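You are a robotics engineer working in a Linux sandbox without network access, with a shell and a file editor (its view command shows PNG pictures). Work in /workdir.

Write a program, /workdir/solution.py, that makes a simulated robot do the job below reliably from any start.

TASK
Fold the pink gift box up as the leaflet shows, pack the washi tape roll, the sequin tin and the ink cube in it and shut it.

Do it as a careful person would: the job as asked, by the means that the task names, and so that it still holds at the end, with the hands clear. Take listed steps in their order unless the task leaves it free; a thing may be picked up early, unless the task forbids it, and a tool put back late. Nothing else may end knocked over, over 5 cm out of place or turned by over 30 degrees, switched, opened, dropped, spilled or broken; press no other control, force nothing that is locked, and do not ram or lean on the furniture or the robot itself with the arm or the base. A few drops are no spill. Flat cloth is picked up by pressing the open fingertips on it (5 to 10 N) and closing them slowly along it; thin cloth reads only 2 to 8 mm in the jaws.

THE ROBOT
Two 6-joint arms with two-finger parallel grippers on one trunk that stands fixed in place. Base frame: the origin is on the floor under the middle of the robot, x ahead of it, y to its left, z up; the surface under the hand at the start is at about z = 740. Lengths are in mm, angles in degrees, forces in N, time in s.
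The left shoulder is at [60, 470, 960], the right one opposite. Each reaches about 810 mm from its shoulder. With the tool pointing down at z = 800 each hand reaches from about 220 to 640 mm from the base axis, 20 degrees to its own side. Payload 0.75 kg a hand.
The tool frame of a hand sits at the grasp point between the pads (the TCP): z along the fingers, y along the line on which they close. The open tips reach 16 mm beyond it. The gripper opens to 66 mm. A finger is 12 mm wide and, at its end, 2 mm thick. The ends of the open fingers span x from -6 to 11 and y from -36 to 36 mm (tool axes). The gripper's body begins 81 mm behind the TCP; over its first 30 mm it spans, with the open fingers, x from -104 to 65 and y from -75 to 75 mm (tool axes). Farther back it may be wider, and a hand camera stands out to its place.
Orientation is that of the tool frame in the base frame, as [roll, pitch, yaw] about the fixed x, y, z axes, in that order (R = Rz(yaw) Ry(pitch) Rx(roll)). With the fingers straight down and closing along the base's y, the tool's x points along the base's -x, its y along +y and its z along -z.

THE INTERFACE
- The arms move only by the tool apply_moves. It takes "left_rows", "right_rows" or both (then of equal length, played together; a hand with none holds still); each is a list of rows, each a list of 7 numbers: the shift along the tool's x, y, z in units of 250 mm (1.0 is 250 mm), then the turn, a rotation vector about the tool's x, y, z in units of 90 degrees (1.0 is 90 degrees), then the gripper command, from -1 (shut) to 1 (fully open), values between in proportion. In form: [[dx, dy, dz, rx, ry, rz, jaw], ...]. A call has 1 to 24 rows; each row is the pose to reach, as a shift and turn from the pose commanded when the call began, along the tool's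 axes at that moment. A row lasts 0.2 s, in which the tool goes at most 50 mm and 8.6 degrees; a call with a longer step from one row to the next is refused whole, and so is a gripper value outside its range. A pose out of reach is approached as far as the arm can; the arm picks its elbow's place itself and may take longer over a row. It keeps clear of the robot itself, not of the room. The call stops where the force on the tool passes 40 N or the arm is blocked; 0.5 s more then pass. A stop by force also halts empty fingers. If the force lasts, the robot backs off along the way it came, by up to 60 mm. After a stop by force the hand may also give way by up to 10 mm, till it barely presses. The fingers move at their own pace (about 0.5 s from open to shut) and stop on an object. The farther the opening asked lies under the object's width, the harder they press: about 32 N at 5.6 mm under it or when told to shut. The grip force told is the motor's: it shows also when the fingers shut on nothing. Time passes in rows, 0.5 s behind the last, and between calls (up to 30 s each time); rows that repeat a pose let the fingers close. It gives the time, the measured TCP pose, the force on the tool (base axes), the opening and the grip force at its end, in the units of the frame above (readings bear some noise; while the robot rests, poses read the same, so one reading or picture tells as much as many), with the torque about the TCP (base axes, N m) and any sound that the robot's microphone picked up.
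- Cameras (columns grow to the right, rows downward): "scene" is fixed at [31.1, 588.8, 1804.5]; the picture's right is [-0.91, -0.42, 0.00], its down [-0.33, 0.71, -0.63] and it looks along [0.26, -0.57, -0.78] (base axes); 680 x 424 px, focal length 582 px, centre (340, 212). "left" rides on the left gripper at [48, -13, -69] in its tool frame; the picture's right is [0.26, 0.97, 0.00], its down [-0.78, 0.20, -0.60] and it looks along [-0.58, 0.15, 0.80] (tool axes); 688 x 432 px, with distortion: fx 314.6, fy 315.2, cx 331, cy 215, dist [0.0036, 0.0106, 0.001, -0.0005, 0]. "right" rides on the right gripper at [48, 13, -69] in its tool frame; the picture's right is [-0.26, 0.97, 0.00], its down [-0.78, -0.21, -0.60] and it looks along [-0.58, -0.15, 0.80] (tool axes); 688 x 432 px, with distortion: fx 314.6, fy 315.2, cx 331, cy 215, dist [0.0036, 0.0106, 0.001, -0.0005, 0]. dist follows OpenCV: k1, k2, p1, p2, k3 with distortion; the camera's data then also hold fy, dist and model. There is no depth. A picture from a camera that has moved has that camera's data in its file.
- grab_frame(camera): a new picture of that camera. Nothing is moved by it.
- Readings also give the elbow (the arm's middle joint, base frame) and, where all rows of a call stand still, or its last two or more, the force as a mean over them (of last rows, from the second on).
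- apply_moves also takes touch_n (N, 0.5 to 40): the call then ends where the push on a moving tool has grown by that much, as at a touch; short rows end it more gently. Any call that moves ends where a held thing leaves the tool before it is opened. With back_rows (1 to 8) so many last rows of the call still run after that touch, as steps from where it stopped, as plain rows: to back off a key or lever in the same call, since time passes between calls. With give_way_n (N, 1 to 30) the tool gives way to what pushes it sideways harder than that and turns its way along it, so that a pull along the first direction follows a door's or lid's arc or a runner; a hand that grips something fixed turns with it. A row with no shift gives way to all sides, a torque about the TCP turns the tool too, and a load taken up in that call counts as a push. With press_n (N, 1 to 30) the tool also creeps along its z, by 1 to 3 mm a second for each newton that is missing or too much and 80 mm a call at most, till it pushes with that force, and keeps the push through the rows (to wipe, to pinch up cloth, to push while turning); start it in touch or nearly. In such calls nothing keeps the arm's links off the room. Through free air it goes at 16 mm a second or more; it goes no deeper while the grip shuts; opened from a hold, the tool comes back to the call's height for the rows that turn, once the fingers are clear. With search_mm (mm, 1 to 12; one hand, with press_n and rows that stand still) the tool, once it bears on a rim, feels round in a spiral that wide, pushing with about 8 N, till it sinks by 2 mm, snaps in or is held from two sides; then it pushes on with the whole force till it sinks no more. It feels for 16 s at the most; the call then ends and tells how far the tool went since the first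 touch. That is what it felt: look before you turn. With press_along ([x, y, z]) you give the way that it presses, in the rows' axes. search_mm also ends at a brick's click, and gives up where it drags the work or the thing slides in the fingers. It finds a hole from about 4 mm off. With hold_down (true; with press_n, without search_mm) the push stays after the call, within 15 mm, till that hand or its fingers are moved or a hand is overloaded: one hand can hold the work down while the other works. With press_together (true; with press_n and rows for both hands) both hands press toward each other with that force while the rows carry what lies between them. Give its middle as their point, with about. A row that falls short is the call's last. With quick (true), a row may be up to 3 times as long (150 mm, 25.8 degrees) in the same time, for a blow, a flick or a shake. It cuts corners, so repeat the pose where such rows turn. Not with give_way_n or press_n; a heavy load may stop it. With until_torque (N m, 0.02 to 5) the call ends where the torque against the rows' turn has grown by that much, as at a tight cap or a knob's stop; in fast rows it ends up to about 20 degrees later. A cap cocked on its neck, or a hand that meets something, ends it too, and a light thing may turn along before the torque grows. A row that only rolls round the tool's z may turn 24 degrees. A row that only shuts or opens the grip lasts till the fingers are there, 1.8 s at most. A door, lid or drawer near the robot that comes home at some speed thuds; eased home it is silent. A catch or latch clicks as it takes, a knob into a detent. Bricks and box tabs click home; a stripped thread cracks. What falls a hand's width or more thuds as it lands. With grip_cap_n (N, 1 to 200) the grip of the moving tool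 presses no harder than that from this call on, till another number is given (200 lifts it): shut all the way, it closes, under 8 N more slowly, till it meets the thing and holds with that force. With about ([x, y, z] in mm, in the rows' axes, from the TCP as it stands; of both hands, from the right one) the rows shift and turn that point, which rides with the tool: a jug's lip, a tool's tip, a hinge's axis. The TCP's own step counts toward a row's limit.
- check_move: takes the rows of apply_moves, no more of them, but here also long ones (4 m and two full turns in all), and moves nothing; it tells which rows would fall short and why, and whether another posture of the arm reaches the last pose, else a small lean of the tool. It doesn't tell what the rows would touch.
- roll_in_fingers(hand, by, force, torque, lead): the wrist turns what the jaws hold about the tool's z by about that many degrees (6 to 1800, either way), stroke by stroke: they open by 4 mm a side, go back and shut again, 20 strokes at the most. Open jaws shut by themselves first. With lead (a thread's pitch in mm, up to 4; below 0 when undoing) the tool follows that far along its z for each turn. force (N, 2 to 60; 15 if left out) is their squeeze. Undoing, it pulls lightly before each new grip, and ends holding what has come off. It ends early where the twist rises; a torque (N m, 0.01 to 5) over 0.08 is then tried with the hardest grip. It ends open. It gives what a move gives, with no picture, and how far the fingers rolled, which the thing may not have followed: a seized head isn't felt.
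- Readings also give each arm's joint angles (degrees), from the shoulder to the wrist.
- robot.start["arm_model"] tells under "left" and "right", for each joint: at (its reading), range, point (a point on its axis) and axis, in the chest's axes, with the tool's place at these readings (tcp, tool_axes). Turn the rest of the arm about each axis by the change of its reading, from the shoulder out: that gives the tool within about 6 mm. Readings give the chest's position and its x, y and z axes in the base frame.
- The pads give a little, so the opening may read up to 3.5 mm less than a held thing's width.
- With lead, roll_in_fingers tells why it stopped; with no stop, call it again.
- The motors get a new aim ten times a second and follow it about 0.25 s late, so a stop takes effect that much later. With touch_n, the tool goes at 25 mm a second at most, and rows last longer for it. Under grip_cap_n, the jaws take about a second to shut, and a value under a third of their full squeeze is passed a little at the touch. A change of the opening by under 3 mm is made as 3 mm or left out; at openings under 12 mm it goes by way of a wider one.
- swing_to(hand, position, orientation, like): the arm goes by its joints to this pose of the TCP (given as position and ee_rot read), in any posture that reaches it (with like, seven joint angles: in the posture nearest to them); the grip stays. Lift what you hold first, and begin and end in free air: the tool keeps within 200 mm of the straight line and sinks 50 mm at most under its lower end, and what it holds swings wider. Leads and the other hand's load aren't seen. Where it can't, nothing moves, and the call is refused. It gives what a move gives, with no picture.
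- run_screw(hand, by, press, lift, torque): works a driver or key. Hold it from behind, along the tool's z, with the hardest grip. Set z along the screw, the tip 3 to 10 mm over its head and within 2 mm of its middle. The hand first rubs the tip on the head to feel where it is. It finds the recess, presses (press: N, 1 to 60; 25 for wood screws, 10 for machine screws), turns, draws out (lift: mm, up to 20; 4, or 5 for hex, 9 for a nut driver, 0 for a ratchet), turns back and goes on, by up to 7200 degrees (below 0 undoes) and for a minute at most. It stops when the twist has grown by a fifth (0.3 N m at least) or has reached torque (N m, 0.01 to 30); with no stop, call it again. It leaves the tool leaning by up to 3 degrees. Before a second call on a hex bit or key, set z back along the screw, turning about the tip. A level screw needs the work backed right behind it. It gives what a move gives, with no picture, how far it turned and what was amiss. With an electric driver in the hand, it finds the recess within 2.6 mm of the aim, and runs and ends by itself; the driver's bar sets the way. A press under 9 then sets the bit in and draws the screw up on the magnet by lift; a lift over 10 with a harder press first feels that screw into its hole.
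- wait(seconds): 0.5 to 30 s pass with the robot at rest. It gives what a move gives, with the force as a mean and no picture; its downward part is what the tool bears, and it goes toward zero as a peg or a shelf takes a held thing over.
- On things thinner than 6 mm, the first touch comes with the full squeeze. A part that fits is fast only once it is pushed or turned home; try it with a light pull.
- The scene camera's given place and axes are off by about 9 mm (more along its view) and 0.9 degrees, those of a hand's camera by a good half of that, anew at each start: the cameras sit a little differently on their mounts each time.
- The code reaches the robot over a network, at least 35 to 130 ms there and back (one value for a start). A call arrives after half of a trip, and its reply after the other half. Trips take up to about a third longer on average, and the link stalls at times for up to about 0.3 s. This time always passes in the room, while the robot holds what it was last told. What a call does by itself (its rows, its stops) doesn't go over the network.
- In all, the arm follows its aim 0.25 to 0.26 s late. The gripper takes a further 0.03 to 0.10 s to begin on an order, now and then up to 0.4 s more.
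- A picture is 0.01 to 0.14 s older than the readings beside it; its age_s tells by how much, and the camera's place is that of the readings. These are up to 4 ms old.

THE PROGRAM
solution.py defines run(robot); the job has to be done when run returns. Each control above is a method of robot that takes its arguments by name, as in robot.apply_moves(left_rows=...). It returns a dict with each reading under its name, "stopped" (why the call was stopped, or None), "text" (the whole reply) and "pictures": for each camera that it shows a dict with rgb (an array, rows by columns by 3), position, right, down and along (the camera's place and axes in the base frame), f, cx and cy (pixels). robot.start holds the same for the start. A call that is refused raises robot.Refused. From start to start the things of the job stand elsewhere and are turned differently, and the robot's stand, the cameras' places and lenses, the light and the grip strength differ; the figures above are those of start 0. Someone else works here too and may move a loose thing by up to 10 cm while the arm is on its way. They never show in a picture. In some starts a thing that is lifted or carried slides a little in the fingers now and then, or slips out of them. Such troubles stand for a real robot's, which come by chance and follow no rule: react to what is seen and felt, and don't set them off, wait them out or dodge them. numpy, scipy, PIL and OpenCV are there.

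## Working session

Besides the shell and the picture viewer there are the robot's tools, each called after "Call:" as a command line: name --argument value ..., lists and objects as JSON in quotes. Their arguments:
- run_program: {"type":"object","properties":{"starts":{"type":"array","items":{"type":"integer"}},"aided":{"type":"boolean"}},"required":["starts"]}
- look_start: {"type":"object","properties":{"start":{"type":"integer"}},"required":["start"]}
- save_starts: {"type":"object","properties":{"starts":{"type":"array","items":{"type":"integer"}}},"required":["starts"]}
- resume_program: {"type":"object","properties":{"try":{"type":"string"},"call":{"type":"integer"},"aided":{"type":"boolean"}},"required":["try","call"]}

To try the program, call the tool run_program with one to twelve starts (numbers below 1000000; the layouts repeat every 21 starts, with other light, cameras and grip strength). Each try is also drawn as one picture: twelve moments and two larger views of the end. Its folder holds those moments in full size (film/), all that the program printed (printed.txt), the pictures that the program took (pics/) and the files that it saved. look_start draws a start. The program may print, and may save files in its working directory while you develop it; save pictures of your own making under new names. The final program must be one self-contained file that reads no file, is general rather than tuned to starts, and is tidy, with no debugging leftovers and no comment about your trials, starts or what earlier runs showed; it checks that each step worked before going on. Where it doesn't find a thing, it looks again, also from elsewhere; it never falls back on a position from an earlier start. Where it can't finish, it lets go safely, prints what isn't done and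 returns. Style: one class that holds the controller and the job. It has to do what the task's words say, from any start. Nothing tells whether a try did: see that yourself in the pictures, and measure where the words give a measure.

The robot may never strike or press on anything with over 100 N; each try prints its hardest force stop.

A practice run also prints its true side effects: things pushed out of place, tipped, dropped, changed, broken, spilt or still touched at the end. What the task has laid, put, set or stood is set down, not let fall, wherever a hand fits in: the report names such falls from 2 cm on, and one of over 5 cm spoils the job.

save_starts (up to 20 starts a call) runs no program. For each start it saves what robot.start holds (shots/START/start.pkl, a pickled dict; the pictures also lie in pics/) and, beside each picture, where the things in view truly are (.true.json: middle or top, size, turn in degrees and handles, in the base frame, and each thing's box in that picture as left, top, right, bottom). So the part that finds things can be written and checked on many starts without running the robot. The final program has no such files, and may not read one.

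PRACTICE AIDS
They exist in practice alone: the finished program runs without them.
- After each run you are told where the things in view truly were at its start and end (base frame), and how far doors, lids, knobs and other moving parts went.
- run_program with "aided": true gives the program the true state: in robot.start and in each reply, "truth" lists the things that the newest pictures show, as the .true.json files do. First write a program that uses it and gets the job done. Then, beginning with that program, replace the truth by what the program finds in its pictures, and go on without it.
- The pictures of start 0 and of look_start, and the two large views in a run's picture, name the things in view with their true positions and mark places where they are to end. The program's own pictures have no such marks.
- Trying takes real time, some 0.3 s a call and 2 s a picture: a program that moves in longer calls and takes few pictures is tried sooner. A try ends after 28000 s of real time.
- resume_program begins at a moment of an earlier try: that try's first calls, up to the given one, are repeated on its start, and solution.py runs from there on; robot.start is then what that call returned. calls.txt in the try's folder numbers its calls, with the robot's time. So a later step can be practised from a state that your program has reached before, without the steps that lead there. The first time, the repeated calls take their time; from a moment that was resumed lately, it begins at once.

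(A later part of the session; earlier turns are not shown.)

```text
truly, at the start (base frame, mm): pink gift box middle [406.0, 41.0, 741.0], turned -179.0 degrees; washi tape roll middle [349.0, -305.0, 750.0], turned -110.0 degrees; pink gift box inside top [406.0, 39.0, 743.0], turned -179.0 degrees; sequin tin middle [474.0, -301.0, 750.0], turned -55.0 degrees; ink cube middle [422.0, -376.0, 750.0], turned -82.0 degrees; stand post middle [574.0, -452.0, 835.0], turned -90.0 degrees; price board middle [409.0, -487.0, 777.0], turned -90.0 degrees; header sign middle [489.0, -487.0, 779.0], turned -90.0 degrees; pink gift box right side middle [302.0, 39.0, 741.0], turned to 0.0 degrees (shut 90.0, open 0.0); pink gift box right back ear middle [303.0, -54.0, 741.0], turned to 0.0 degrees (shut 90.0, open 0.0); pink gift box back wall middle [407.0, -53.0, 741.0], turned to -0.0 degrees (shut 90.0, open 0.0); stand post middle [574.0, -522.0, 835.0], turned -90.0 degrees; pink gift box right front ear middle [301.0, 136.0, 741.0], turned to -0.0 degrees (shut 90.0, open 0.0); pink gift box front wall middle [405.0, 135.0, 741.0], turned to -0.0 degrees (shut 90.0, open 0.0); parts holder middle [492.0, -487.0, 752.0], turned -90.0 degrees; pink gift box right lid wing middle [315.0, -147.0, 741.0], turned to 0.0 degrees (shut 90.0, open 0.0)
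truly, at the end (base frame, mm): pink gift box middle [402.0, 33.0, 741.0], turned 168.0 degrees; pink gift box inside top [402.0, 31.0, 743.0], turned 168.0 degrees; ball nut middle [329.0, -455.0, 752.0], turned -90.0 degrees; pink gift box wall top middle [416.0, 100.0, 787.0], turned to 85.4 degrees (shut 90.0, open 0.0); price board middle [409.0, -487.0, 777.0], turned -90.0 degrees; pink gift box front wall middle [417.0, 103.0, 764.0], turned to 89.4 degrees (shut 90.0, open 0.0); pink gift box inner wall middle [415.0, 96.0, 765.0], turned to 93.6 degrees (shut 90.0, open 0.0); pink gift box lid flap middle [414.0, 91.0, 762.0], turned to 84.2 degrees (shut 90.0, open 0.0); header sign middle [489.0, -487.0, 779.0], turned -90.0 degrees; pink gift box right side middle [323.0, 49.0, 764.0], turned to 91.5 degrees (shut 90.0, open 0.0); ball nut middle [329.0, -519.0, 752.0], turned -90.0 degrees; pink gift box right lid wing middle [328.0, 43.0, 766.0], turned to 96.7 degrees (shut 90.0, open 0.0); stand post middle [574.0, -452.0, 835.0], turned -90.0 degrees; pink gift box lid middle [401.0, 26.0, 783.0], turned to 95.4 degrees (shut 90.0, open 0.0); pink gift box back wall middle [388.0, -39.0, 764.0], turned to 87.4 degrees (shut 90.0, open 0.0); parts holder middle [492.0, -487.0, 752.0], turned -90.0 degrees
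truly, parts that move: pink gift box right side turns from 90 (shut) to 0 (open) degrees: 0 at the start, 0 to 158.8 on the way, 91.5 at the end; pink gift box right back ear turns from 90 (shut) to 0 (open) degrees: 0 at the start, -72.3 to 159 on the way, 89.5 at the end; pink gift box back wall turns from 90 (shut) to 0 (open) degrees: -0 at the start, -0.6 to 90.7 on the way, 87.4 at the end; pink gift box right front ear turns from 90 (shut) to 0 (open) degrees: -0 at the start, -68.6 to 162.9 on the way, 89.6 at the end; pink gift box front wall turns from 90 (shut) to 0 (open) degrees: -0 at the start, -0.8 to 91.4 on the way, 89.4 at the end; pink gift box right lid wing turns from 90 (shut) to 0 (open) degrees: 0 at the start, 0 to 164.9 on the way, 96.7 at the end; pink gift box lid flap turns from 90 (shut) to 0 (open) degrees: 0 at the start, -11.5 to 107.4 on the way, 84.2 at the end; pink gift box lid turns from 90 (shut) to 0 (open) degrees: 0 at the start, -0.7 to 95.5 on the way, 95.4 at the end
The box is folded, packed and shut.

start 164: the program ran to its end; ended at 1612 s after 778 calls; force stops 1, the hardest at 40 N; side effects: none; picture: runs/087_start164/film.png
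truly, at the start (base frame, mm): pink gift box middle [395.0, 48.0, 741.0], turned 166.0 degrees; washi tape roll middle [338.0, -304.0, 750.0], turned -98.0 degrees; pink gift box inside top [395.0, 46.0, 743.0], turned 166.0 degrees; sequin tin middle [417.0, -310.0, 750.0], turned -56.0 degrees; ink cube middle [501.0, -283.0, 750.0], turned -69.0 degrees; pink gift box right back ear middle [272.0, -18.0, 741.0], turned to 0.0 degrees (shut 90.0, open 0.0); pink gift box right side middle [294.0, 73.0, 741.0], turned to 0.0 degrees (shut 90.0, open 0.0); stand post middle [574.0, -452.0, 835.0], turned -90.0 degrees; pink gift box back wall middle [372.0, -44.0, 741.0], turned to -0.0 degrees (shut 90.0, open 0.0); pink gift box right lid wing middle [259.0, -110.0, 741.0], turned to 0.0 degrees (shut 90.0, open 0.0); header sign middle [489.0, -487.0, 779.0], turned -90.0 degrees; price board middle [409.0, -487.0, 777.0], turned -90.0 degrees; pink gift box lid middle [351.0, -130.0, 741.0], turned to 0.0 degrees (shut 90.0, open 0.0); stand post middle [574.0, -522.0, 835.0], turned -90.0 degrees; pink gift box right front ear middle [318.0, 167.0, 741.0], turned to -0.0 degrees (shut 90.0, open 0.0); parts holder middle [492.0, -487.0, 752.0], turned -90.0 degrees
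truly, at the end (base frame, mm): pink gift box middle [394.0, 32.0, 741.0], turned 167.0 degrees; pink gift box inside top [393.0, 30.0, 743.0], turned 167.0 degrees; pink gift box wall top middle [408.0, 99.0, 787.0], turned to 84.5 degrees (shut 90.0, open 0.0); ball nut middle [329.0, -455.0, 752.0], turned -90.0 degrees; pink gift box front wall middle [409.0, 102.0, 764.0], turned to 89.4 degrees (shut 90.0, open 0.0); pink gift box inner wall middle [408.0, 95.0, 765.0], turned to 94.5 degrees (shut 90.0, open 0.0); price board middle [409.0, -487.0, 777.0], turned -90.0 degrees; pink gift box lid flap middle [407.0, 91.0, 762.0], turned to 84.2 degrees (shut 90.0, open 0.0); pink gift box right side middle [315.0, 50.0, 764.0], turned to 91.3 degrees (shut 90.0, open 0.0); pink gift box right lid wing middle [319.0, 44.0, 766.0], turned to 94.8 degrees (shut 90.0, open 0.0); header sign middle [489.0, -487.0, 779.0], turned -90.0 degrees; ball nut middle [329.0, -519.0, 752.0], turned -90.0 degrees; pink gift box back wall middle [378.0, -39.0, 764.0], turned to 87.4 degrees (shut 90.0, open 0.0); pink gift box lid middle [392.0, 25.0, 783.0], turned to 95.4 degrees (shut 90.0, open 0.0); stand post middle [574.0, -452.0, 835.0], turned -90.0 degrees; pink gift box right back ear middle [324.0, -23.0, 763.0], turned to 89.5 degrees (shut 90.0, open 0.0)
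truly, parts that move: pink gift box right back ear turns from 90 (shut) to 0 (open) degrees: 0 at the start, -63.9 to 157.3 on the way, 89.5 at the end; pink gift box right side turns from 90 (shut) to 0 (open) degrees: 0 at the start, 0 to 156.1 on the way, 91.3 at the end; pink gift box back wall turns from 90 (shut) to 0 (open) degrees: -0 at the start, -0.7 to 90.6 on the way, 87.4 at the end; pink gift box right lid wing turns from 90 (shut) to 0 (open) degrees: 0 at the start, 0 to 161.4 on the way, 94.8 at the end; pink gift box lid turns from 90 (shut) to 0 (open) degrees: 0 at the start, -0.2 to 95.4 on the way, 95.4 at the end; pink gift box right front ear turns from 90 (shut) to 0 (open) degrees: -0 at the start, -57.2 to 159 on the way, 89.6 at the end; pink gift box lid flap turns from 90 (shut) to 0 (open) degrees: 0 at the start, -12.5 to 114.1 on the way, 84.2 at the end; pink gift box left lid wing turns from 90 (shut) to 0 (open) degrees: 0 at the start, -1 to 164 on the way, 96.1 at the end
Trying to move the box to lift the near side: stopped in row 2 (right hand): the force on the tool passed its limit at 40 N (the readings are from after the stop); the commanded pose is now the measured one.
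Trying to lift the near side: the edge slipped from the fingers.
Trying to lift the near side: the edge slipped from the fingers.
Trying to lift the far side: the edge slipped from the fingers.
The box is folded, packed and shut.

start 165: the program ran to its end; ended at 1358 s after 655 calls; force stops 0; side effects: none; picture: runs/087_start165/film.png
truly, at the start (base frame, mm): pink gift box middle [474.0, 12.0, 741.0], turned 169.0 degrees; washi tape roll middle [300.0, -287.0, 750.0], turned -91.0 degrees; pink gift box inside top [474.0, 10.0, 743.0], turned 169.0 degrees; sequin tin middle [451.0, -334.0, 750.0], turned -64.0 degrees; ink cube middle [543.0, -317.0, 750.0], turned -80.0 degrees; pink gift box right back ear middle [354.0, -60.0, 741.0], turned to 0.0 degrees (shut 90.0, open 0.0); pink gift box right side middle [372.0, 32.0, 741.0], turned to 0.0 degrees (shut 90.0, open 0.0); pink gift box right lid wing middle [346.0, -153.0, 741.0], turned to 0.0 degrees (shut 90.0, open 0.0); pink gift box right front ear middle [391.0, 127.0, 741.0], turned to -0.0 degrees (shut 90.0, open 0.0); pink gift box back wall middle [456.0, -81.0, 741.0], turned to -0.0 degrees (shut 90.0, open 0.0); pink gift box lid middle [439.0, -168.0, 741.0], turned to 0.0 degrees (shut 90.0, open 0.0); pink gift box lid flap middle [422.0, -251.0, 741.0], turned to 0.0 degrees (shut 90.0, open 0.0); pink gift box front wall middle [492.0, 104.0, 741.0], turned to -0.0 degrees (shut 90.0, open 0.0); price board middle [409.0, -487.0, 777.0], turned -90.0 degrees; ball nut middle [329.0, -455.0, 752.0], turned -90.0 degrees; pink gift box wall top middle [497.0, 129.0, 741.0], turned to -0.0 degrees (shut 90.0, open 0.0)
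truly, at the end (base frame, mm): pink gift box middle [386.0, 40.0, 741.0], turned 168.0 degrees; pink gift box inside top [385.0, 38.0, 743.0], turned 168.0 degrees; pink gift box wall top middle [400.0, 107.0, 787.0], turned to 87.0 degrees (shut 90.0, open 0.0); ball nut middle [329.0, -455.0, 752.0], turned -90.0 degrees; pink gift box front wall middle [401.0, 110.0, 764.0], turned to 89.4 degrees (shut 90.0, open 0.0); pink gift box inner wall middle [400.0, 103.0, 765.0], turned to 92.1 degrees (shut 90.0, open 0.0); price board middle [409.0, -487.0, 777.0], turned -90.0 degrees; pink gift box lid flap middle [399.0, 99.0, 763.0], turned to 84.7 degrees (shut 90.0, open 0.0); pink gift box right side middle [307.0, 57.0, 764.0], turned to 91.4 degrees (shut 90.0, open 0.0); pink gift box right lid wing middle [311.0, 51.0, 767.0], turned to 95.7 degrees (shut 90.0, open 0.0); header sign middle [489.0, -487.0, 779.0], turned -90.0 degrees; ball nut middle [329.0, -519.0, 752.0], turned -90.0 degrees; pink gift box lid middle [384.0, 33.0, 784.0], turned to 94.9 degrees (shut 90.0, open 0.0); stand post middle [574.0, -452.0, 835.0], turned -90.0 degrees; pink gift box back wall middle [370.0, -31.0, 764.0], turned to 87.4 degrees (shut 90.0, open 0.0); parts holder middle [492.0, -487.0, 752.0], turned -90.0 degrees
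truly, parts that move: pink gift box right back ear turns from 90 (shut) to 0 (open) degrees: 0 at the start, -67.2 to 159 on the way, 89.5 at the end; pink gift box right side turns from 90 (shut) to 0 (open) degrees: 0 at the start, 0 to 157.2 on the way, 91.4 at the end; pink gift box right lid wing turns from 90 (shut) to 0 (open) degrees: 0 at the start, 0 to 162.8 on the way, 95.7 at the end; pink gift box right front ear turns from 90 (shut) to 0 (open) degrees: -0 at the start, -58.5 to 160.1 on the way, 89.6 at the end; pink gift box back wall turns from 90 (shut) to 0 (open) degrees: -0 at the start, -0.8 to 90.7 on the way, 87.4 at the end; pink gift box lid turns from 90 (shut) to 0 (open) degrees: 0 at the start, -0.2 to 94.9 on the way, 94.9 at the end; pink gift box lid flap turns from 90 (shut) to 0 (open) degrees: 0 at the start, -12.6 to 106.3 on the way, 84.7 at the end; pink gift box front wall turns from 90 (shut) to 0 (open) degrees: -0 at the start, -0.6 to 90.8 on the way, 89.4 at the end
The box is folded, packed and shut.

start 166: the program ran to its end; ended at 1471 s after 695 calls; force stops 0; side effects: none; picture: runs/087_start166/film.png
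truly, at the start (base frame, mm): pink gift box middle [443.0, 65.0, 741.0], turned -164.0 degrees; washi tape roll middle [380.0, -332.0, 750.0], turned -78.0 degrees; pink gift box inside top [443.0, 63.0, 743.0], turned -164.0 degrees; sequin tin middle [470.0, -347.0, 750.0], turned -62.0 degrees; ink cube middle [538.0, -350.0, 750.0], turned -100.0 degrees; pink gift box right side middle [343.0, 36.0, 741.0], turned to 0.0 degrees (shut 90.0, open 0.0); pink gift box right back ear middle [369.0, -54.0, 741.0], turned to 0.0 degrees (shut 90.0, open 0.0); pink gift box right front ear middle [316.0, 129.0, 741.0], turned to -0.0 degrees (shut 90.0, open 0.0); pink gift box back wall middle [469.0, -26.0, 741.0], turned to -0.0 degrees (shut 90.0, open 0.0); pink gift box front wall middle [417.0, 155.0, 741.0], turned to -0.0 degrees (shut 90.0, open 0.0); ball nut middle [329.0, -455.0, 752.0], turned -90.0 degrees; pink gift box wall top middle [410.0, 180.0, 741.0], turned to -0.0 degrees (shut 90.0, open 0.0); price board middle [409.0, -487.0, 777.0], turned -90.0 degrees; pink gift box inner wall middle [403.0, 205.0, 741.0], turned to 0.0 degrees (shut 90.0, open 0.0); pink gift box right lid wing middle [404.0, -140.0, 741.0], turned to 0.0 degrees (shut 90.0, open 0.0); pink gift box left side middle [543.0, 93.0, 741.0], turned to 0.0 degrees (shut 90.0, open 0.0)
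truly, at the end (base frame, mm): pink gift box middle [400.0, 42.0, 741.0], turned 170.0 degrees; pink gift box inside top [399.0, 40.0, 743.0], turned 170.0 degrees; pink gift box wall top middle [412.0, 109.0, 787.0], turned to 87.7 degrees (shut 90.0, open 0.0); ball nut middle [329.0, -455.0, 752.0], turned -90.0 degrees; pink gift box front wall middle [413.0, 113.0, 764.0], turned to 89.4 degrees (shut 90.0, open 0.0); price board middle [409.0, -487.0, 777.0], turned -90.0 degrees; pink gift box inner wall middle [411.0, 106.0, 765.0], turned to 91.4 degrees (shut 90.0, open 0.0); pink gift box lid flap middle [411.0, 101.0, 762.0], turned to 84.2 degrees (shut 90.0, open 0.0); pink gift box right side middle [320.0, 57.0, 764.0], turned to 90.2 degrees (shut 90.0, open 0.0); header sign middle [489.0, -487.0, 779.0], turned -90.0 degrees; pink gift box right lid wing middle [325.0, 51.0, 766.0], turned to 95.7 degrees (shut 90.0, open 0.0); ball nut middle [329.0, -519.0, 752.0], turned -90.0 degrees; pink gift box lid middle [398.0, 35.0, 783.0], turned to 95.4 degrees (shut 90.0, open 0.0); stand post middle [574.0, -452.0, 835.0], turned -90.0 degrees; parts holder middle [492.0, -487.0, 752.0], turned -90.0 degrees; pink gift box back wall middle [387.0, -29.0, 764.0], turned to 87.4 degrees (shut 90.0, open 0.0)
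truly, parts that move: pink gift box right side turns from 90 (shut) to 0 (open) degrees: 0 at the start, 0 to 156.7 on the way, 90.2 at the end; pink gift box right back ear turns from 90 (shut) to 0 (open) degrees: 0 at the start, -65.8 to 160.4 on the way, 89.4 at the end; pink gift box right front ear turns from 90 (shut) to 0 (open) degrees: -0 at the start, -57.7 to 157.6 on the way, 89.6 at the end; pink gift box back wall turns from 90 (shut) to 0 (open) degrees: -0 at the start, -0.8 to 90.7 on the way, 87.4 at the end; pink gift box front wall turns from 90 (shut) to 0 (open) degrees: -0 at the start, -0.4 to 91.1 on the way, 89.4 at the end; pink gift box wall top turns from 90 (shut) to 0 (open) degrees: -0 at the start, -1.6 to 97.3 on the way, 87.7 at the end; pink gift box inner wall turns from 90 (shut) to 0 (open) degrees: 0 at the start, 0 to 109.6 on the way, 91.4 at the end; pink gift box right lid wing turns from 90 (shut) to 0 (open) degrees: 0 at the start, 0 to 162.9 on the way, 95.7 at the end
The box is folded, packed and shut.

start 167: the program ran to its end; ended at 414 s after 181 calls; force stops 1, the hardest at 40 N; side effects: gift box is still touched; gift box back is still touched; picture: runs/087_start167/film.png
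truly, at the start (base frame, mm): pink gift box middle [379.0, 4.0, 741.0], turned -159.0 degrees; washi tape roll middle [325.0, -297.0, 750.0], turned -96.0 degrees; pink gift box inside top [380.0, 3.0, 743.0], turned -159.0 degrees; sequin tin middle [434.0, -357.0, 750.0], turned -90.0 degrees; ink cube middle [563.0, -288.0, 750.0], turned -114.0 degrees; stand post middle [574.0, -452.0, 835.0], turned -90.0 degrees; header sign middle [489.0, -487.0, 779.0], turned -90.0 degrees; price board middle [409.0, -487.0, 777.0], turned -90.0 degrees; stand post middle [574.0, -522.0, 835.0], turned -90.0 degrees; parts holder middle [492.0, -487.0, 752.0], turned -90.0 degrees; pink gift box right front ear middle [247.0, 58.0, 741.0], turned to -0.0 degrees (shut 90.0, open 0.0); pink gift box right side middle [282.0, -33.0, 741.0], turned to 0.0 degrees (shut 90.0, open 0.0); ball nut middle [329.0, -455.0, 752.0], turned -90.0 degrees; pink gift box front wall middle [346.0, 92.0, 741.0], turned to -0.0 degrees (shut 90.0, open 0.0); pink gift box lid flap middle [474.0, -246.0, 741.0], turned to 0.0 degrees (shut 90.0, open 0.0); pink gift box wall top middle [336.0, 117.0, 741.0], turned to -0.0 degrees (shut 90.0, open 0.0)
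truly, at the end (base frame, mm): pink gift box middle [227.0, 115.0, 799.0], turned 179.0 degrees; washi tape roll middle [325.0, -297.0, 750.0], turned -96.0 degrees; pink gift box inside top [228.0, 113.0, 800.0], turned 179.0 degrees; sequin tin middle [434.0, -357.0, 750.0], turned -90.0 degrees; ink cube middle [563.0, -288.0, 750.0], turned -114.0 degrees; pink gift box inner wall middle [229.0, 260.0, 799.0], turned to -0.1 degrees (shut 90.0, open 0.0); pink gift box wall top middle [229.0, 235.0, 799.0], turned to -0.3 degrees (shut 90.0, open 0.0); pink gift box front wall middle [228.0, 209.0, 799.0], turned to 0.7 degrees (shut 90.0, open 0.0); pink gift box right front ear middle [149.0, 213.0, 863.0], turned to -0.3 degrees (shut 90.0, open 0.0); pink gift box left front ear middle [318.0, 210.0, 748.0], turned to 1.2 degrees (shut 90.0, open 0.0); pink gift box lid flap middle [225.0, -153.0, 803.0], turned to 1.3 degrees (shut 90.0, open 0.0); pink gift box right side middle [148.0, 116.0, 864.0], turned to 25.2 degrees (shut 90.0, open 0.0); ball nut middle [329.0, -455.0, 752.0], turned -90.0 degrees; pink gift box left side middle [317.0, 113.0, 748.0], turned to 18.6 degrees (shut 90.0, open 0.0); price board middle [409.0, -487.0, 777.0], turned -90.0 degrees; pink gift box lid middle [225.0, -69.0, 801.0], turned to 0.5 degrees (shut 90.0, open 0.0)
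truly, parts that move: pink gift box right front ear turns from 90 (shut) to 0 (open) degrees: -0 at the start, -0.4 to -0 on the way, -0.3 at the end; pink gift box right side turns from 90 (shut) to 0 (open) degrees: 0 at the start, 0 to 49.8 on the way, 25.2 at the end; pink gift box front wall turns from 90 (shut) to 0 (open) degrees: -0 at the start, -0.8 to 0.9 on the way, 0.7 at the end; pink gift box lid flap turns from 90 (shut) to 0 (open) degrees: 0 at the start, 0 to 1.4 on the way, 1.3 at the end; pink gift box wall top turns from 90 (shut) to 0 (open) degrees: -0 at the start, -0.3 to -0 on the way, -0.3 at the end; pink gift box right lid wing turns from 90 (shut) to 0 (open) degrees: 0 at the start, 0 to 0.3 on the way, 0.3 at the end; pink gift box lid turns from 90 (shut) to 0 (open) degrees: 0 at the start, -0.6 to 0.6 on the way, 0.5 at the end; pink gift box right back ear turns from 90 (shut) to 0 (open) degrees: 0 at the start, 0 to 0.8 on the way, 0.6 at the end
Trying to lift the near side: the edge slipped from the fingers.
Trying to lift the far side: the edge slipped from the fingers.
Trying to move the box to stand the far side up: stopped in row 3 (left hand): the force on the tool passed its limit at 40 N (the readings are from after the stop); the commanded pose is now the measured one.
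Not done: move the box to stand the far side up, and the steps after it (the box was not found again).

start 168: the program ran to its end; ended at 1342 s after 638 calls; force stops 0; side effects: none; picture: runs/087_start168/film.png
truly, at the start (base frame, mm): pink gift box middle [348.0, 64.0, 741.0], turned 175.0 degrees; washi tape roll middle [341.0, -284.0, 750.0], turned -90.0 degrees; pink gift box inside top [348.0, 62.0, 743.0], turned 175.0 degrees; sequin tin middle [431.0, -362.0, 750.0], turned -90.0 degrees; ink cube middle [516.0, -337.0, 750.0], turned -66.0 degrees; pink gift box back wall middle [340.0, -30.0, 741.0], turned to -0.0 degrees (shut 90.0, open 0.0); pink gift box lid flap middle [324.0, -202.0, 741.0], turned to 0.0 degrees (shut 90.0, open 0.0); pink gift box left side middle [452.0, 55.0, 741.0], turned to 0.0 degrees (shut 90.0, open 0.0); pink gift box left back ear middle [443.0, -38.0, 741.0], turned to 0.0 degrees (shut 90.0, open 0.0); pink gift box right side middle [245.0, 73.0, 741.0], turned to -0.0 degrees (shut 90.0, open 0.0); pink gift box right back ear middle [236.0, -20.0, 741.0], turned to 0.0 degrees (shut 90.0, open 0.0); pink gift box lid middle [332.0, -118.0, 741.0], turned to -0.0 degrees (shut 90.0, open 0.0); pink gift box front wall middle [357.0, 158.0, 741.0], turned to -0.0 degrees (shut 90.0, open 0.0); pink gift box left lid wing middle [425.0, -130.0, 741.0], turned to 0.0 degrees (shut 90.0, open 0.0); pink gift box wall top middle [359.0, 184.0, 741.0], turned to -0.0 degrees (shut 90.0, open 0.0); price board middle [409.0, -487.0, 777.0], turned -90.0 degrees
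truly, at the end (base frame, mm): pink gift box middle [388.0, 32.0, 741.0], turned 168.0 degrees; pink gift box inside top [388.0, 31.0, 743.0], turned 168.0 degrees; pink gift box wall top middle [402.0, 100.0, 787.0], turned to 84.4 degrees (shut 90.0, open 0.0); ball nut middle [329.0, -455.0, 752.0], turned -90.0 degrees; pink gift box front wall middle [403.0, 103.0, 764.0], turned to 89.4 degrees (shut 90.0, open 0.0); pink gift box inner wall middle [402.0, 96.0, 765.0], turned to 94.7 degrees (shut 90.0, open 0.0); price board middle [409.0, -487.0, 777.0], turned -90.0 degrees; pink gift box lid flap middle [401.0, 91.0, 762.0], turned to 84.2 degrees (shut 90.0, open 0.0); header sign middle [489.0, -487.0, 779.0], turned -90.0 degrees; pink gift box right side middle [309.0, 49.0, 764.0], turned to 90.2 degrees (shut 90.0, open 0.0); pink gift box right lid wing middle [314.0, 43.0, 766.0], turned to 95.4 degrees (shut 90.0, open 0.0); ball nut middle [329.0, -519.0, 752.0], turned -90.0 degrees; pink gift box back wall middle [374.0, -39.0, 764.0], turned to 87.4 degrees (shut 90.0, open 0.0); pink gift box lid middle [387.0, 26.0, 783.0], turned to 95.4 degrees (shut 90.0, open 0.0); stand post middle [574.0, -452.0, 835.0], turned -90.0 degrees; pink gift box right back ear middle [320.0, -23.0, 764.0], turned to 89.4 degrees (shut 90.0, open 0.0)
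truly, parts that move: pink gift box back wall turns from 90 (shut) to 0 (open) degrees: -0 at the start, -0.8 to 90.7 on the way, 87.4 at the end; pink gift box lid flap turns from 90 (shut) to 0 (open) degrees: 0 at the start, -11 to 108 on the way, 84.2 at the end; pink gift box left side turns from 90 (shut) to 0 (open) degrees: 0 at the start, 0 to 158 on the way, 89.9 at the end; pink gift box left back ear turns from 90 (shut) to 0 (open) degrees: 0 at the start, -69.9 to 160.8 on the way, 89.4 at the end; pink gift box right side turns from 90 (shut) to 0 (open) degrees: -0 at the start, -0 to 157.2 on the way, 90.2 at the end; pink gift box right back ear turns from 90 (shut) to 0 (open) degrees: 0 at the start, -67.4 to 157.1 on the way, 89.4 at the end; pink gift box lid turns from 90 (shut) to 0 (open) degrees: -0 at the start, -0.3 to 95.4 on the way, 95.4 at the end; pink gift box front wall turns from 90 (shut) to 0 (open) degrees: -0 at the start, -0.9 to 90.8 on the way, 89.4 at the end
The box is folded, packed and shut.

start 169: the program ran to its end; ended at 1506 s after 712 calls; force stops 0; side effects: none; picture: runs/087_start169/film.png
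truly, at the start (base frame, mm): pink gift box middle [397.0, 3.0, 741.0], turned -162.0 degrees; washi tape roll middle [291.0, -288.0, 750.0], turned -82.0 degrees; pink gift box inside top [398.0, 1.0, 743.0], turned -162.0 degrees; sequin tin middle [419.0, -334.0, 750.0], turned -103.0 degrees; ink cube middle [579.0, -297.0, 750.0], turned -101.0 degrees; pink gift box right side middle [298.0, -29.0, 741.0], turned to 0.0 degrees (shut 90.0, open 0.0); pink gift box right front ear middle [268.0, 63.0, 741.0], turned to -0.0 degrees (shut 90.0, open 0.0); price board middle [409.0, -487.0, 777.0], turned -90.0 degrees; stand post middle [574.0, -452.0, 835.0], turned -90.0 degrees; header sign middle [489.0, -487.0, 779.0], turned -90.0 degrees; pink gift box right back ear middle [327.0, -118.0, 741.0], turned to 0.0 degrees (shut 90.0, open 0.0); pink gift box front wall middle [368.0, 93.0, 741.0], turned to -0.0 degrees (shut 90.0, open 0.0); pink gift box wall top middle [360.0, 117.0, 741.0], turned to -0.0 degrees (shut 90.0, open 0.0); pink gift box back wall middle [426.0, -87.0, 741.0], turned to -0.0 degrees (shut 90.0, open 0.0); parts holder middle [492.0, -487.0, 752.0], turned -90.0 degrees; pink gift box inner wall middle [352.0, 141.0, 741.0], turned to 0.0 degrees (shut 90.0, open 0.0)
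truly, at the end (base frame, mm): pink gift box middle [401.0, 34.0, 741.0], turned 168.0 degrees; pink gift box inside top [400.0, 32.0, 743.0], turned 168.0 degrees; ball nut middle [329.0, -455.0, 752.0], turned -90.0 degrees; pink gift box wall top middle [415.0, 101.0, 787.0], turned to 84.0 degrees (shut 90.0, open 0.0); price board middle [409.0, -487.0, 777.0], turned -90.0 degrees; pink gift box front wall middle [415.0, 104.0, 764.0], turned to 89.4 degrees (shut 90.0, open 0.0); pink gift box inner wall middle [414.0, 97.0, 765.0], turned to 95.0 degrees (shut 90.0, open 0.0); pink gift box lid flap middle [413.0, 93.0, 763.0], turned to 84.8 degrees (shut 90.0, open 0.0); header sign middle [489.0, -487.0, 779.0], turned -90.0 degrees; ball nut middle [329.0, -519.0, 752.0], turned -90.0 degrees; pink gift box right side middle [321.0, 50.0, 764.0], turned to 91.4 degrees (shut 90.0, open 0.0); pink gift box right lid wing middle [326.0, 44.0, 767.0], turned to 95.2 degrees (shut 90.0, open 0.0); stand post middle [574.0, -452.0, 835.0], turned -90.0 degrees; pink gift box lid middle [399.0, 27.0, 784.0], turned to 94.8 degrees (shut 90.0, open 0.0); pink gift box back wall middle [386.0, -37.0, 764.0], turned to 87.4 degrees (shut 90.0, open 0.0); parts holder middle [492.0, -487.0, 752.0], turned -90.0 degrees
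truly, parts that move: pink gift box right side turns from 90 (shut) to 0 (open) degrees: 0 at the start, 0 to 157 on the way, 91.4 at the end; pink gift box right front ear turns from 90 (shut) to 0 (open) degrees: -0 at the start, -59 to 160.7 on the way, 89.6 at the end; pink gift box right back ear turns from 90 (shut) to 0 (open) degrees: 0 at the start, -66.8 to 159.6 on the way, 89.5 at the end; pink gift box front wall turns from 90 (shut) to 0 (open) degrees: -0 at the start, -1.1 to 91 on the way, 89.4 at the end; pink gift box wall top turns from 90 (shut) to 0 (open) degrees: -0 at the start, -0 to 98.1 on the way, 84 at the end; pink gift box back wall turns from 90 (shut) to 0 (open) degrees: -0 at the start, -0.9 to 90.7 on the way, 87.4 at the end; pink gift box inner wall turns from 90 (shut) to 0 (open) degrees: 0 at the start, 0 to 109.3 on the way, 95 at the end; pink gift box right lid wing turns from 90 (shut) to 0 (open) degrees: 0 at the start, -0.1 to 162.3 on the way, 95.2 at the end
Trying to lift the near side: the edge slipped from the fingers.
Trying to lift the near side: the edge slipped from the fingers.
The box is folded, packed and shut.

start 170: the program ran to its end; ended at 1519 s after 750 calls; force stops 0; side effects: none; picture: runs/087_start170/film.png
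truly, at the start (base frame, mm): pink gift box middle [444.0, 2.0, 741.0], turned 171.0 degrees; washi tape roll middle [302.0, -311.0, 750.0], turned -92.0 degrees; pink gift box inside top [444.0, 0.0, 743.0], turned 171.0 degrees; sequin tin middle [412.0, -341.0, 750.0], turned -111.0 degrees; ink cube middle [547.0, -327.0, 750.0], turned -106.0 degrees; pink gift box right side middle [341.0, 18.0, 741.0], turned to 0.0 degrees (shut 90.0, open 0.0); pink gift box right back ear middle [327.0, -75.0, 741.0], turned to 0.0 degrees (shut 90.0, open 0.0); pink gift box back wall middle [429.0, -91.0, 741.0], turned to -0.0 degrees (shut 90.0, open 0.0); pink gift box right front ear middle [356.0, 113.0, 741.0], turned to -0.0 degrees (shut 90.0, open 0.0); pink gift box front wall middle [458.0, 95.0, 741.0], turned to -0.0 degrees (shut 90.0, open 0.0); pink gift box right lid wing middle [322.0, -168.0, 741.0], turned to 0.0 degrees (shut 90.0, open 0.0); pink gift box wall top middle [462.0, 120.0, 741.0], turned to -0.0 degrees (shut 90.0, open 0.0); stand post middle [574.0, -452.0, 835.0], turned -90.0 degrees; pink gift box lid middle [416.0, -179.0, 741.0], turned to 0.0 degrees (shut 90.0, open 0.0); pink gift box inner wall middle [466.0, 146.0, 741.0], turned to 0.0 degrees (shut 90.0, open 0.0); header sign middle [489.0, -487.0, 779.0], turned -90.0 degrees
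truly, at the end (base frame, mm): pink gift box middle [390.0, 41.0, 741.0], turned 169.0 degrees; pink gift box inside top [390.0, 39.0, 743.0], turned 169.0 degrees; pink gift box wall top middle [403.0, 108.0, 787.0], turned to 86.0 degrees (shut 90.0, open 0.0); ball nut middle [329.0, -455.0, 752.0], turned -90.0 degrees; pink gift box front wall middle [404.0, 111.0, 764.0], turned to 89.4 degrees (shut 90.0, open 0.0); pink gift box inner wall middle [403.0, 104.0, 765.0], turned to 93.1 degrees (shut 90.0, open 0.0); price board middle [409.0, -487.0, 777.0], turned -90.0 degrees; pink gift box lid flap middle [402.0, 100.0, 762.0], turned to 84.2 degrees (shut 90.0, open 0.0); pink gift box right side middle [311.0, 56.0, 764.0], turned to 91.4 degrees (shut 90.0, open 0.0); header sign middle [489.0, -487.0, 779.0], turned -90.0 degrees; pink gift box right lid wing middle [315.0, 50.0, 766.0], turned to 95.6 degrees (shut 90.0, open 0.0); ball nut middle [329.0, -519.0, 752.0], turned -90.0 degrees; pink gift box lid middle [389.0, 34.0, 783.0], turned to 95.4 degrees (shut 90.0, open 0.0); stand post middle [574.0, -452.0, 835.0], turned -90.0 degrees; pink gift box back wall middle [376.0, -31.0, 764.0], turned to 87.4 degrees (shut 90.0, open 0.0); parts holder middle [492.0, -487.0, 752.0], turned -90.0 degrees
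truly, parts that move: pink gift box right side turns from 90 (shut) to 0 (open) degrees: 0 at the start, 0 to 156.9 on the way, 91.4 at the end; pink gift box right back ear turns from 90 (shut) to 0 (open) degrees: 0 at the start, -66.4 to 162.4 on the way, 89.5 at the end; pink gift box back wall turns from 90 (shut) to 0 (open) degrees: -0 at the start, -0.6 to 90.7 on the way, 87.4 at the end; pink gift box right front ear turns from 90 (shut) to 0 (open) degrees: -0 at the start, -59.4 to 158.7 on the way, 89.6 at the end; pink gift box front wall turns from 90 (shut) to 0 (open) degrees: -0 at the start, -0.7 to 90.8 on the way, 89.4 at the end; pink gift box right lid wing turns from 90 (shut) to 0 (open) degrees: 0 at the start, -0.5 to 163.1 on the way, 95.6 at the end; pink gift box wall top turns from 90 (shut) to 0 (open) degrees: -0 at the start, -0 to 97.8 on the way, 86 at the end; pink gift box lid turns from 90 (shut) to 0 (open) degrees: 0 at the start, -0.2 to 95.4 on the way, 95.4 at the end
Trying to lift the near side: the edge slipped from the fingers.
Trying to pack the sequin tin: the sequin tin has moved.
The box is folded, packed and shut.

start 171: the program ran to its end; ended at 1359 s after 671 calls; force stops 0; side effects: none; picture: runs/087_start171/film.png
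truly, at the start (base frame, mm): pink gift box middle [416.0, 35.0, 741.0], turned 179.0 degrees; washi tape roll middle [380.0, -333.0, 750.0], turned -89.0 degrees; pink gift box inside top [416.0, 33.0, 743.0], turned 179.0 degrees; sequin tin middle [453.0, -317.0, 750.0], turned -84.0 degrees; ink cube middle [537.0, -336.0, 750.0], turned -82.0 degrees; pink gift box right side middle [312.0, 37.0, 741.0], turned to 0.0 degrees (shut 90.0, open 0.0); pink gift box right front ear middle [314.0, 134.0, 741.0], turned to -0.0 degrees (shut 90.0, open 0.0); pink gift box right back ear middle [310.0, -57.0, 741.0], turned to 0.0 degrees (shut 90.0, open 0.0); pink gift box front wall middle [418.0, 129.0, 741.0], turned to -0.0 degrees (shut 90.0, open 0.0); pink gift box back wall middle [414.0, -59.0, 741.0], turned to -0.0 degrees (shut 90.0, open 0.0); pink gift box wall top middle [419.0, 155.0, 741.0], turned to -0.0 degrees (shut 90.0, open 0.0); pink gift box inner wall middle [419.0, 181.0, 741.0], turned to 0.0 degrees (shut 90.0, open 0.0); pink gift box left side middle [520.0, 33.0, 741.0], turned to 0.0 degrees (shut 90.0, open 0.0); pink gift box right lid wing middle [318.0, -149.0, 741.0], turned to 0.0 degrees (shut 90.0, open 0.0); price board middle [409.0, -487.0, 777.0], turned -90.0 degrees; pink gift box left front ear middle [522.0, 130.0, 741.0], turned to -0.0 degrees (shut 90.0, open 0.0)
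truly, at the end (base frame, mm): pink gift box middle [391.0, 33.0, 741.0], turned 169.0 degrees; pink gift box inside top [391.0, 32.0, 743.0], turned 169.0 degrees; ball nut middle [329.0, -455.0, 752.0], turned -90.0 degrees; pink gift box wall top middle [404.0, 101.0, 787.0], turned to 86.3 degrees (shut 90.0, open 0.0); pink gift box right front ear middle [352.0, 110.0, 764.0], turned to 89.6 degrees (shut 90.0, open 0.0); price board middle [409.0, -487.0, 777.0], turned -90.0 degrees; pink gift box front wall middle [404.0, 104.0, 764.0], turned to 89.4 degrees (shut 90.0, open 0.0); pink gift box inner wall middle [403.0, 97.0, 765.0], turned to 92.8 degrees (shut 90.0, open 0.0); pink gift box lid flap middle [402.0, 92.0, 762.0], turned to 84.2 degrees (shut 90.0, open 0.0); header sign middle [489.0, -487.0, 779.0], turned -90.0 degrees; ball nut middle [329.0, -519.0, 752.0], turned -90.0 degrees; pink gift box right side middle [311.0, 49.0, 764.0], turned to 90.5 degrees (shut 90.0, open 0.0); pink gift box right lid wing middle [316.0, 43.0, 766.0], turned to 95.0 degrees (shut 90.0, open 0.0); pink gift box back wall middle [377.0, -38.0, 764.0], turned to 87.4 degrees (shut 90.0, open 0.0); stand post middle [574.0, -452.0, 835.0], turned -90.0 degrees; pink gift box lid middle [390.0, 26.0, 783.0], turned to 95.4 degrees (shut 90.0, open 0.0)
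truly, parts that move: pink gift box right side turns from 90 (shut) to 0 (open) degrees: 0 at the start, 0 to 152.5 on the way, 90.5 at the end; pink gift box right front ear turns from 90 (shut) to 0 (open) degrees: -0 at the start, -47.2 to 159.6 on the way, 89.6 at the end; pink gift box right back ear turns from 90 (shut) to 0 (open) degrees: 0 at the start, -51.5 to 159.7 on the way, 89.4 at the end; pink gift box front wall turns from 90 (shut) to 0 (open) degrees: -0 at the start, -1.2 to 91.4 on the way, 89.4 at the end; pink gift box back wall turns from 90 (shut) to 0 (open) degrees: -0 at the start, -1 to 90.7 on the way, 87.4 at the end; pink gift box wall top turns from 90 (shut) to 0 (open) degrees: -0 at the start, -0 to 97.5 on the way, 86.3 at the end; pink gift box inner wall turns from 90 (shut) to 0 (open) degrees: 0 at the start, 0 to 109.4 on the way, 92.8 at the end; pink gift box left side turns from 90 (shut) to 0 (open) degrees: 0 at the start, 0 to 158.6 on the way, 90.9 at the end
The box is folded, packed and shut.
```

```bash
cd /workdir && ls runs/087_start167 && ls runs/087_start167/pics | tail -30 && tail -70 runs/087_start167/calls.txt | cut -c1-260
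```

```text
calls.txt
film
film.png
pics
printed.txt
solution.py
163_left.json
163_left.png
165_right.json
165_right.png
173_right.json
173_right.png
184_left.json
184_left.png
186_right.json
186_right.png
189_left.json
189_left.png
191_right.json
191_right.png
199_left.json
199_left.png
202_right.json
202_right.png
204_right.json
204_right.png
206_left.json
206_left.png
209_left.json
209_left.png
211_right.json
211_right.png
214_left.json
214_left.png
216_right.json
216_right.png
112 221.6 s apply_moves
113 223.5 s apply_moves
114 223.6 s grab_frame
115 224.8 s apply_moves
116 224.9 s grab_frame
117 228.3 s apply_moves
118 229.6 s apply_moves
119 230.6 s apply_moves
120 231.7 s apply_moves
121 232.7 s apply_moves
122 233.8 s apply_moves
123 234.8 s apply_moves
124 235.0 s grab_frame
125 238.2 s apply_moves
126 240.3 s apply_moves
127 244.2 s apply_moves
128 248.8 s wait
129 251.8 s apply_moves
130 253.4 s apply_moves
131 255.3 s apply_moves
132 257.6 s apply_moves
133 257.7 s grab_frame
134 258.9 s apply_moves
135 259.1 s grab_frame
136 262.4 s apply_moves
137 263.6 s apply_moves
138 264.7 s apply_moves
139 265.8 s apply_moves
140 266.8 s apply_moves
141 267.9 s apply_moves
142 268.9 s apply_moves
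143 269.1 s grab_frame
144 272.2 s apply_moves
145 274.2 s apply_moves
146 278.4 s apply_moves
147 282.9 s apply_moves
148 288.2 s apply_moves
149 290.7 s apply_moves
150 294.0 s apply_moves
151 296.6 s apply_moves
152 296.8 s grab_frame
153 298.6 s apply_moves
154 298.7 s grab_frame
155 305.1 s apply_moves
156 305.3 s grab_frame
157 307.9 s apply_moves
158 308.0 s grab_frame
159 329.2 s apply_moves
160 332.9 s apply_moves
161 334.0 s apply_moves
162 336.7 s apply_moves
163 339.4 s apply_moves
164 343.7 s apply_moves
165 343.9 s grab_frame
166 349.1 s apply_moves
167 349.2 s grab_frame
168 353.0 s apply_moves
169 353.1 s grab_frame
170 354.7 s apply_moves
171 354.9 s grab_frame
172 372.7 s apply_moves
173 372.8 s grab_frame
174 374.4 s apply_moves
175 374.6 s grab_frame
176 393.4 s apply_moves
177 393.5 s grab_frame
178 395.7 s apply_moves
179 395.9 s grab_frame
180 411.4 s apply_moves
181 414.0 s apply_moves
```

View /workdir/runs/087_start167/film.png

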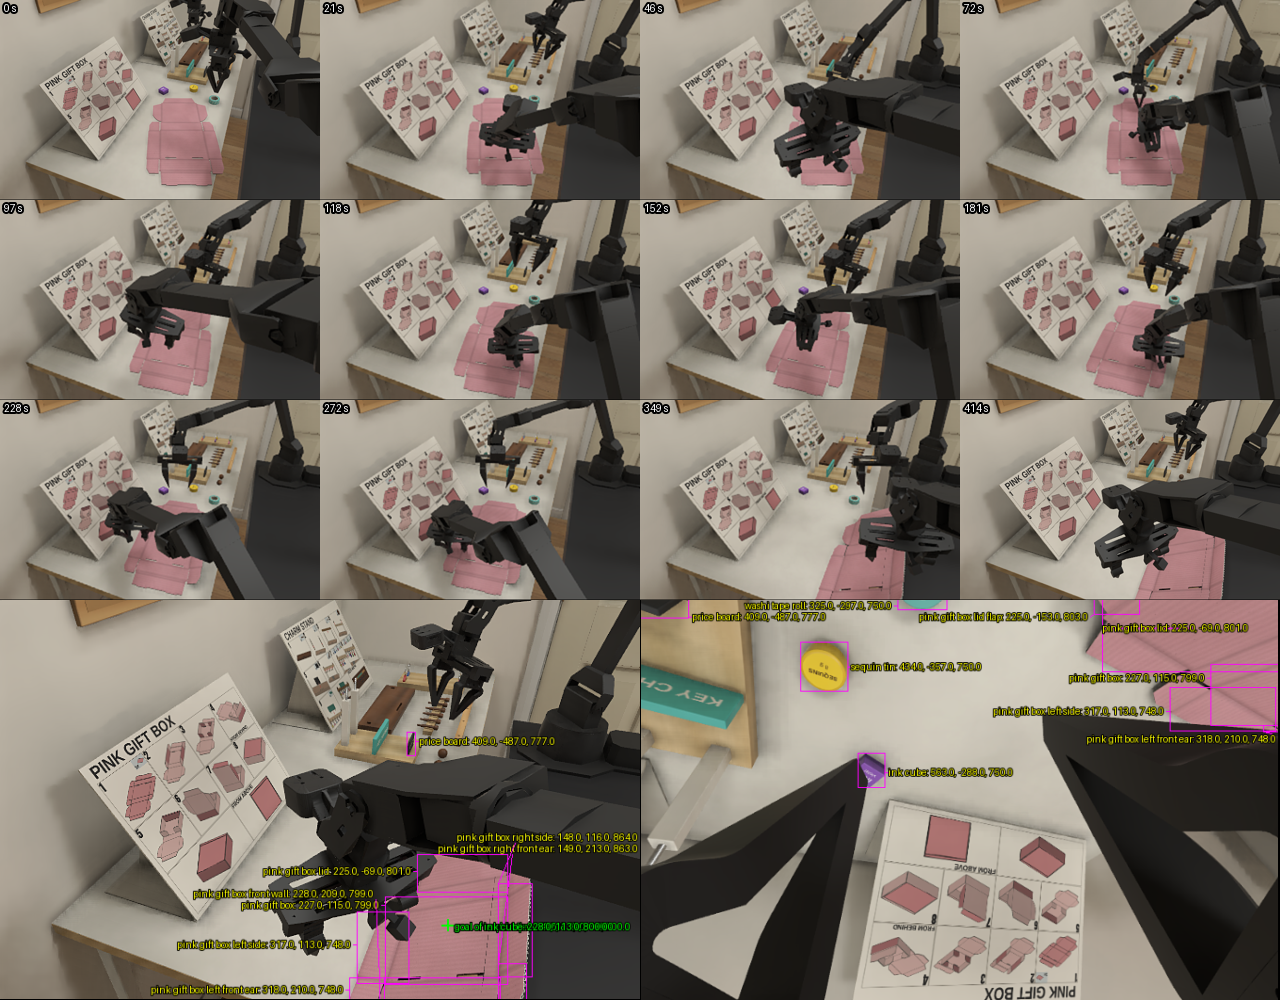

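```bash
cd /workdir && ls runs/087_start167/pics/*.png | tail -16; cat sheet.py; python sheet.py 3 0.62 $(ls runs/087_start167/pics/*.png | tail -15 | head -9); cat runs/087_start167/printed.txt
```

```text
runs/087_start167/pics/152_right.png
runs/087_start167/pics/163_left.png
runs/087_start167/pics/165_right.png
runs/087_start167/pics/173_right.png
runs/087_start167/pics/184_left.png
runs/087_start167/pics/186_right.png
runs/087_start167/pics/189_left.png
runs/087_start167/pics/191_right.png
runs/087_start167/pics/199_left.png
runs/087_start167/pics/202_right.png
runs/087_start167/pics/204_right.png
runs/087_start167/pics/206_left.png
runs/087_start167/pics/209_left.png
runs/087_start167/pics/211_right.png
runs/087_start167/pics/214_left.png
runs/087_start167/pics/216_right.png
import sys,glob
from PIL import Image,ImageDraw
def sheet(fs,cols=2,scale=1,rot=False,out='/workdir/v/a.png',crop=None):
    ims=[]
    for f in fs:
        m=Image.open(f).convert('RGB') if isinstance(f,str) else Image.fromarray(f)
        if crop: m=m.crop(crop)
        if rot: m=m.rotate(180)
        m=m.resize((int(m.width*scale),int(m.height*scale)),Image.LANCZOS)
        if isinstance(f,str): ImageDraw.Draw(m).text((3,3),f.split('/')[-1],fill=(0,255,0))
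        ims.append(m)
    w=max(m.width for m in ims);h=max(m.height for m in ims)
    W=Image.new('RGB',(w*cols,h*((len(ims)+cols-1)//cols)))
    for i,m in enumerate(ims): W.paste(m,((i%cols)*w,(i//cols)*h))
    W.save(out)
if __name__=='__main__':
    sheet(sys.argv[3:],int(sys.argv[1]),float(sys.argv[2]))
Trying to lift the near side: the edge slipped from the fingers.
Trying to lift the far side: the edge slipped from the fingers.
Trying to move the box to stand the far side up: stopped in row 3 (left hand): the force on the tool passed its limit at 40 N (the readings are from after the stop); the commanded pose is now the measured one.
Not done: move the box to stand the far side up, and the steps after it (the box was not found again).
```

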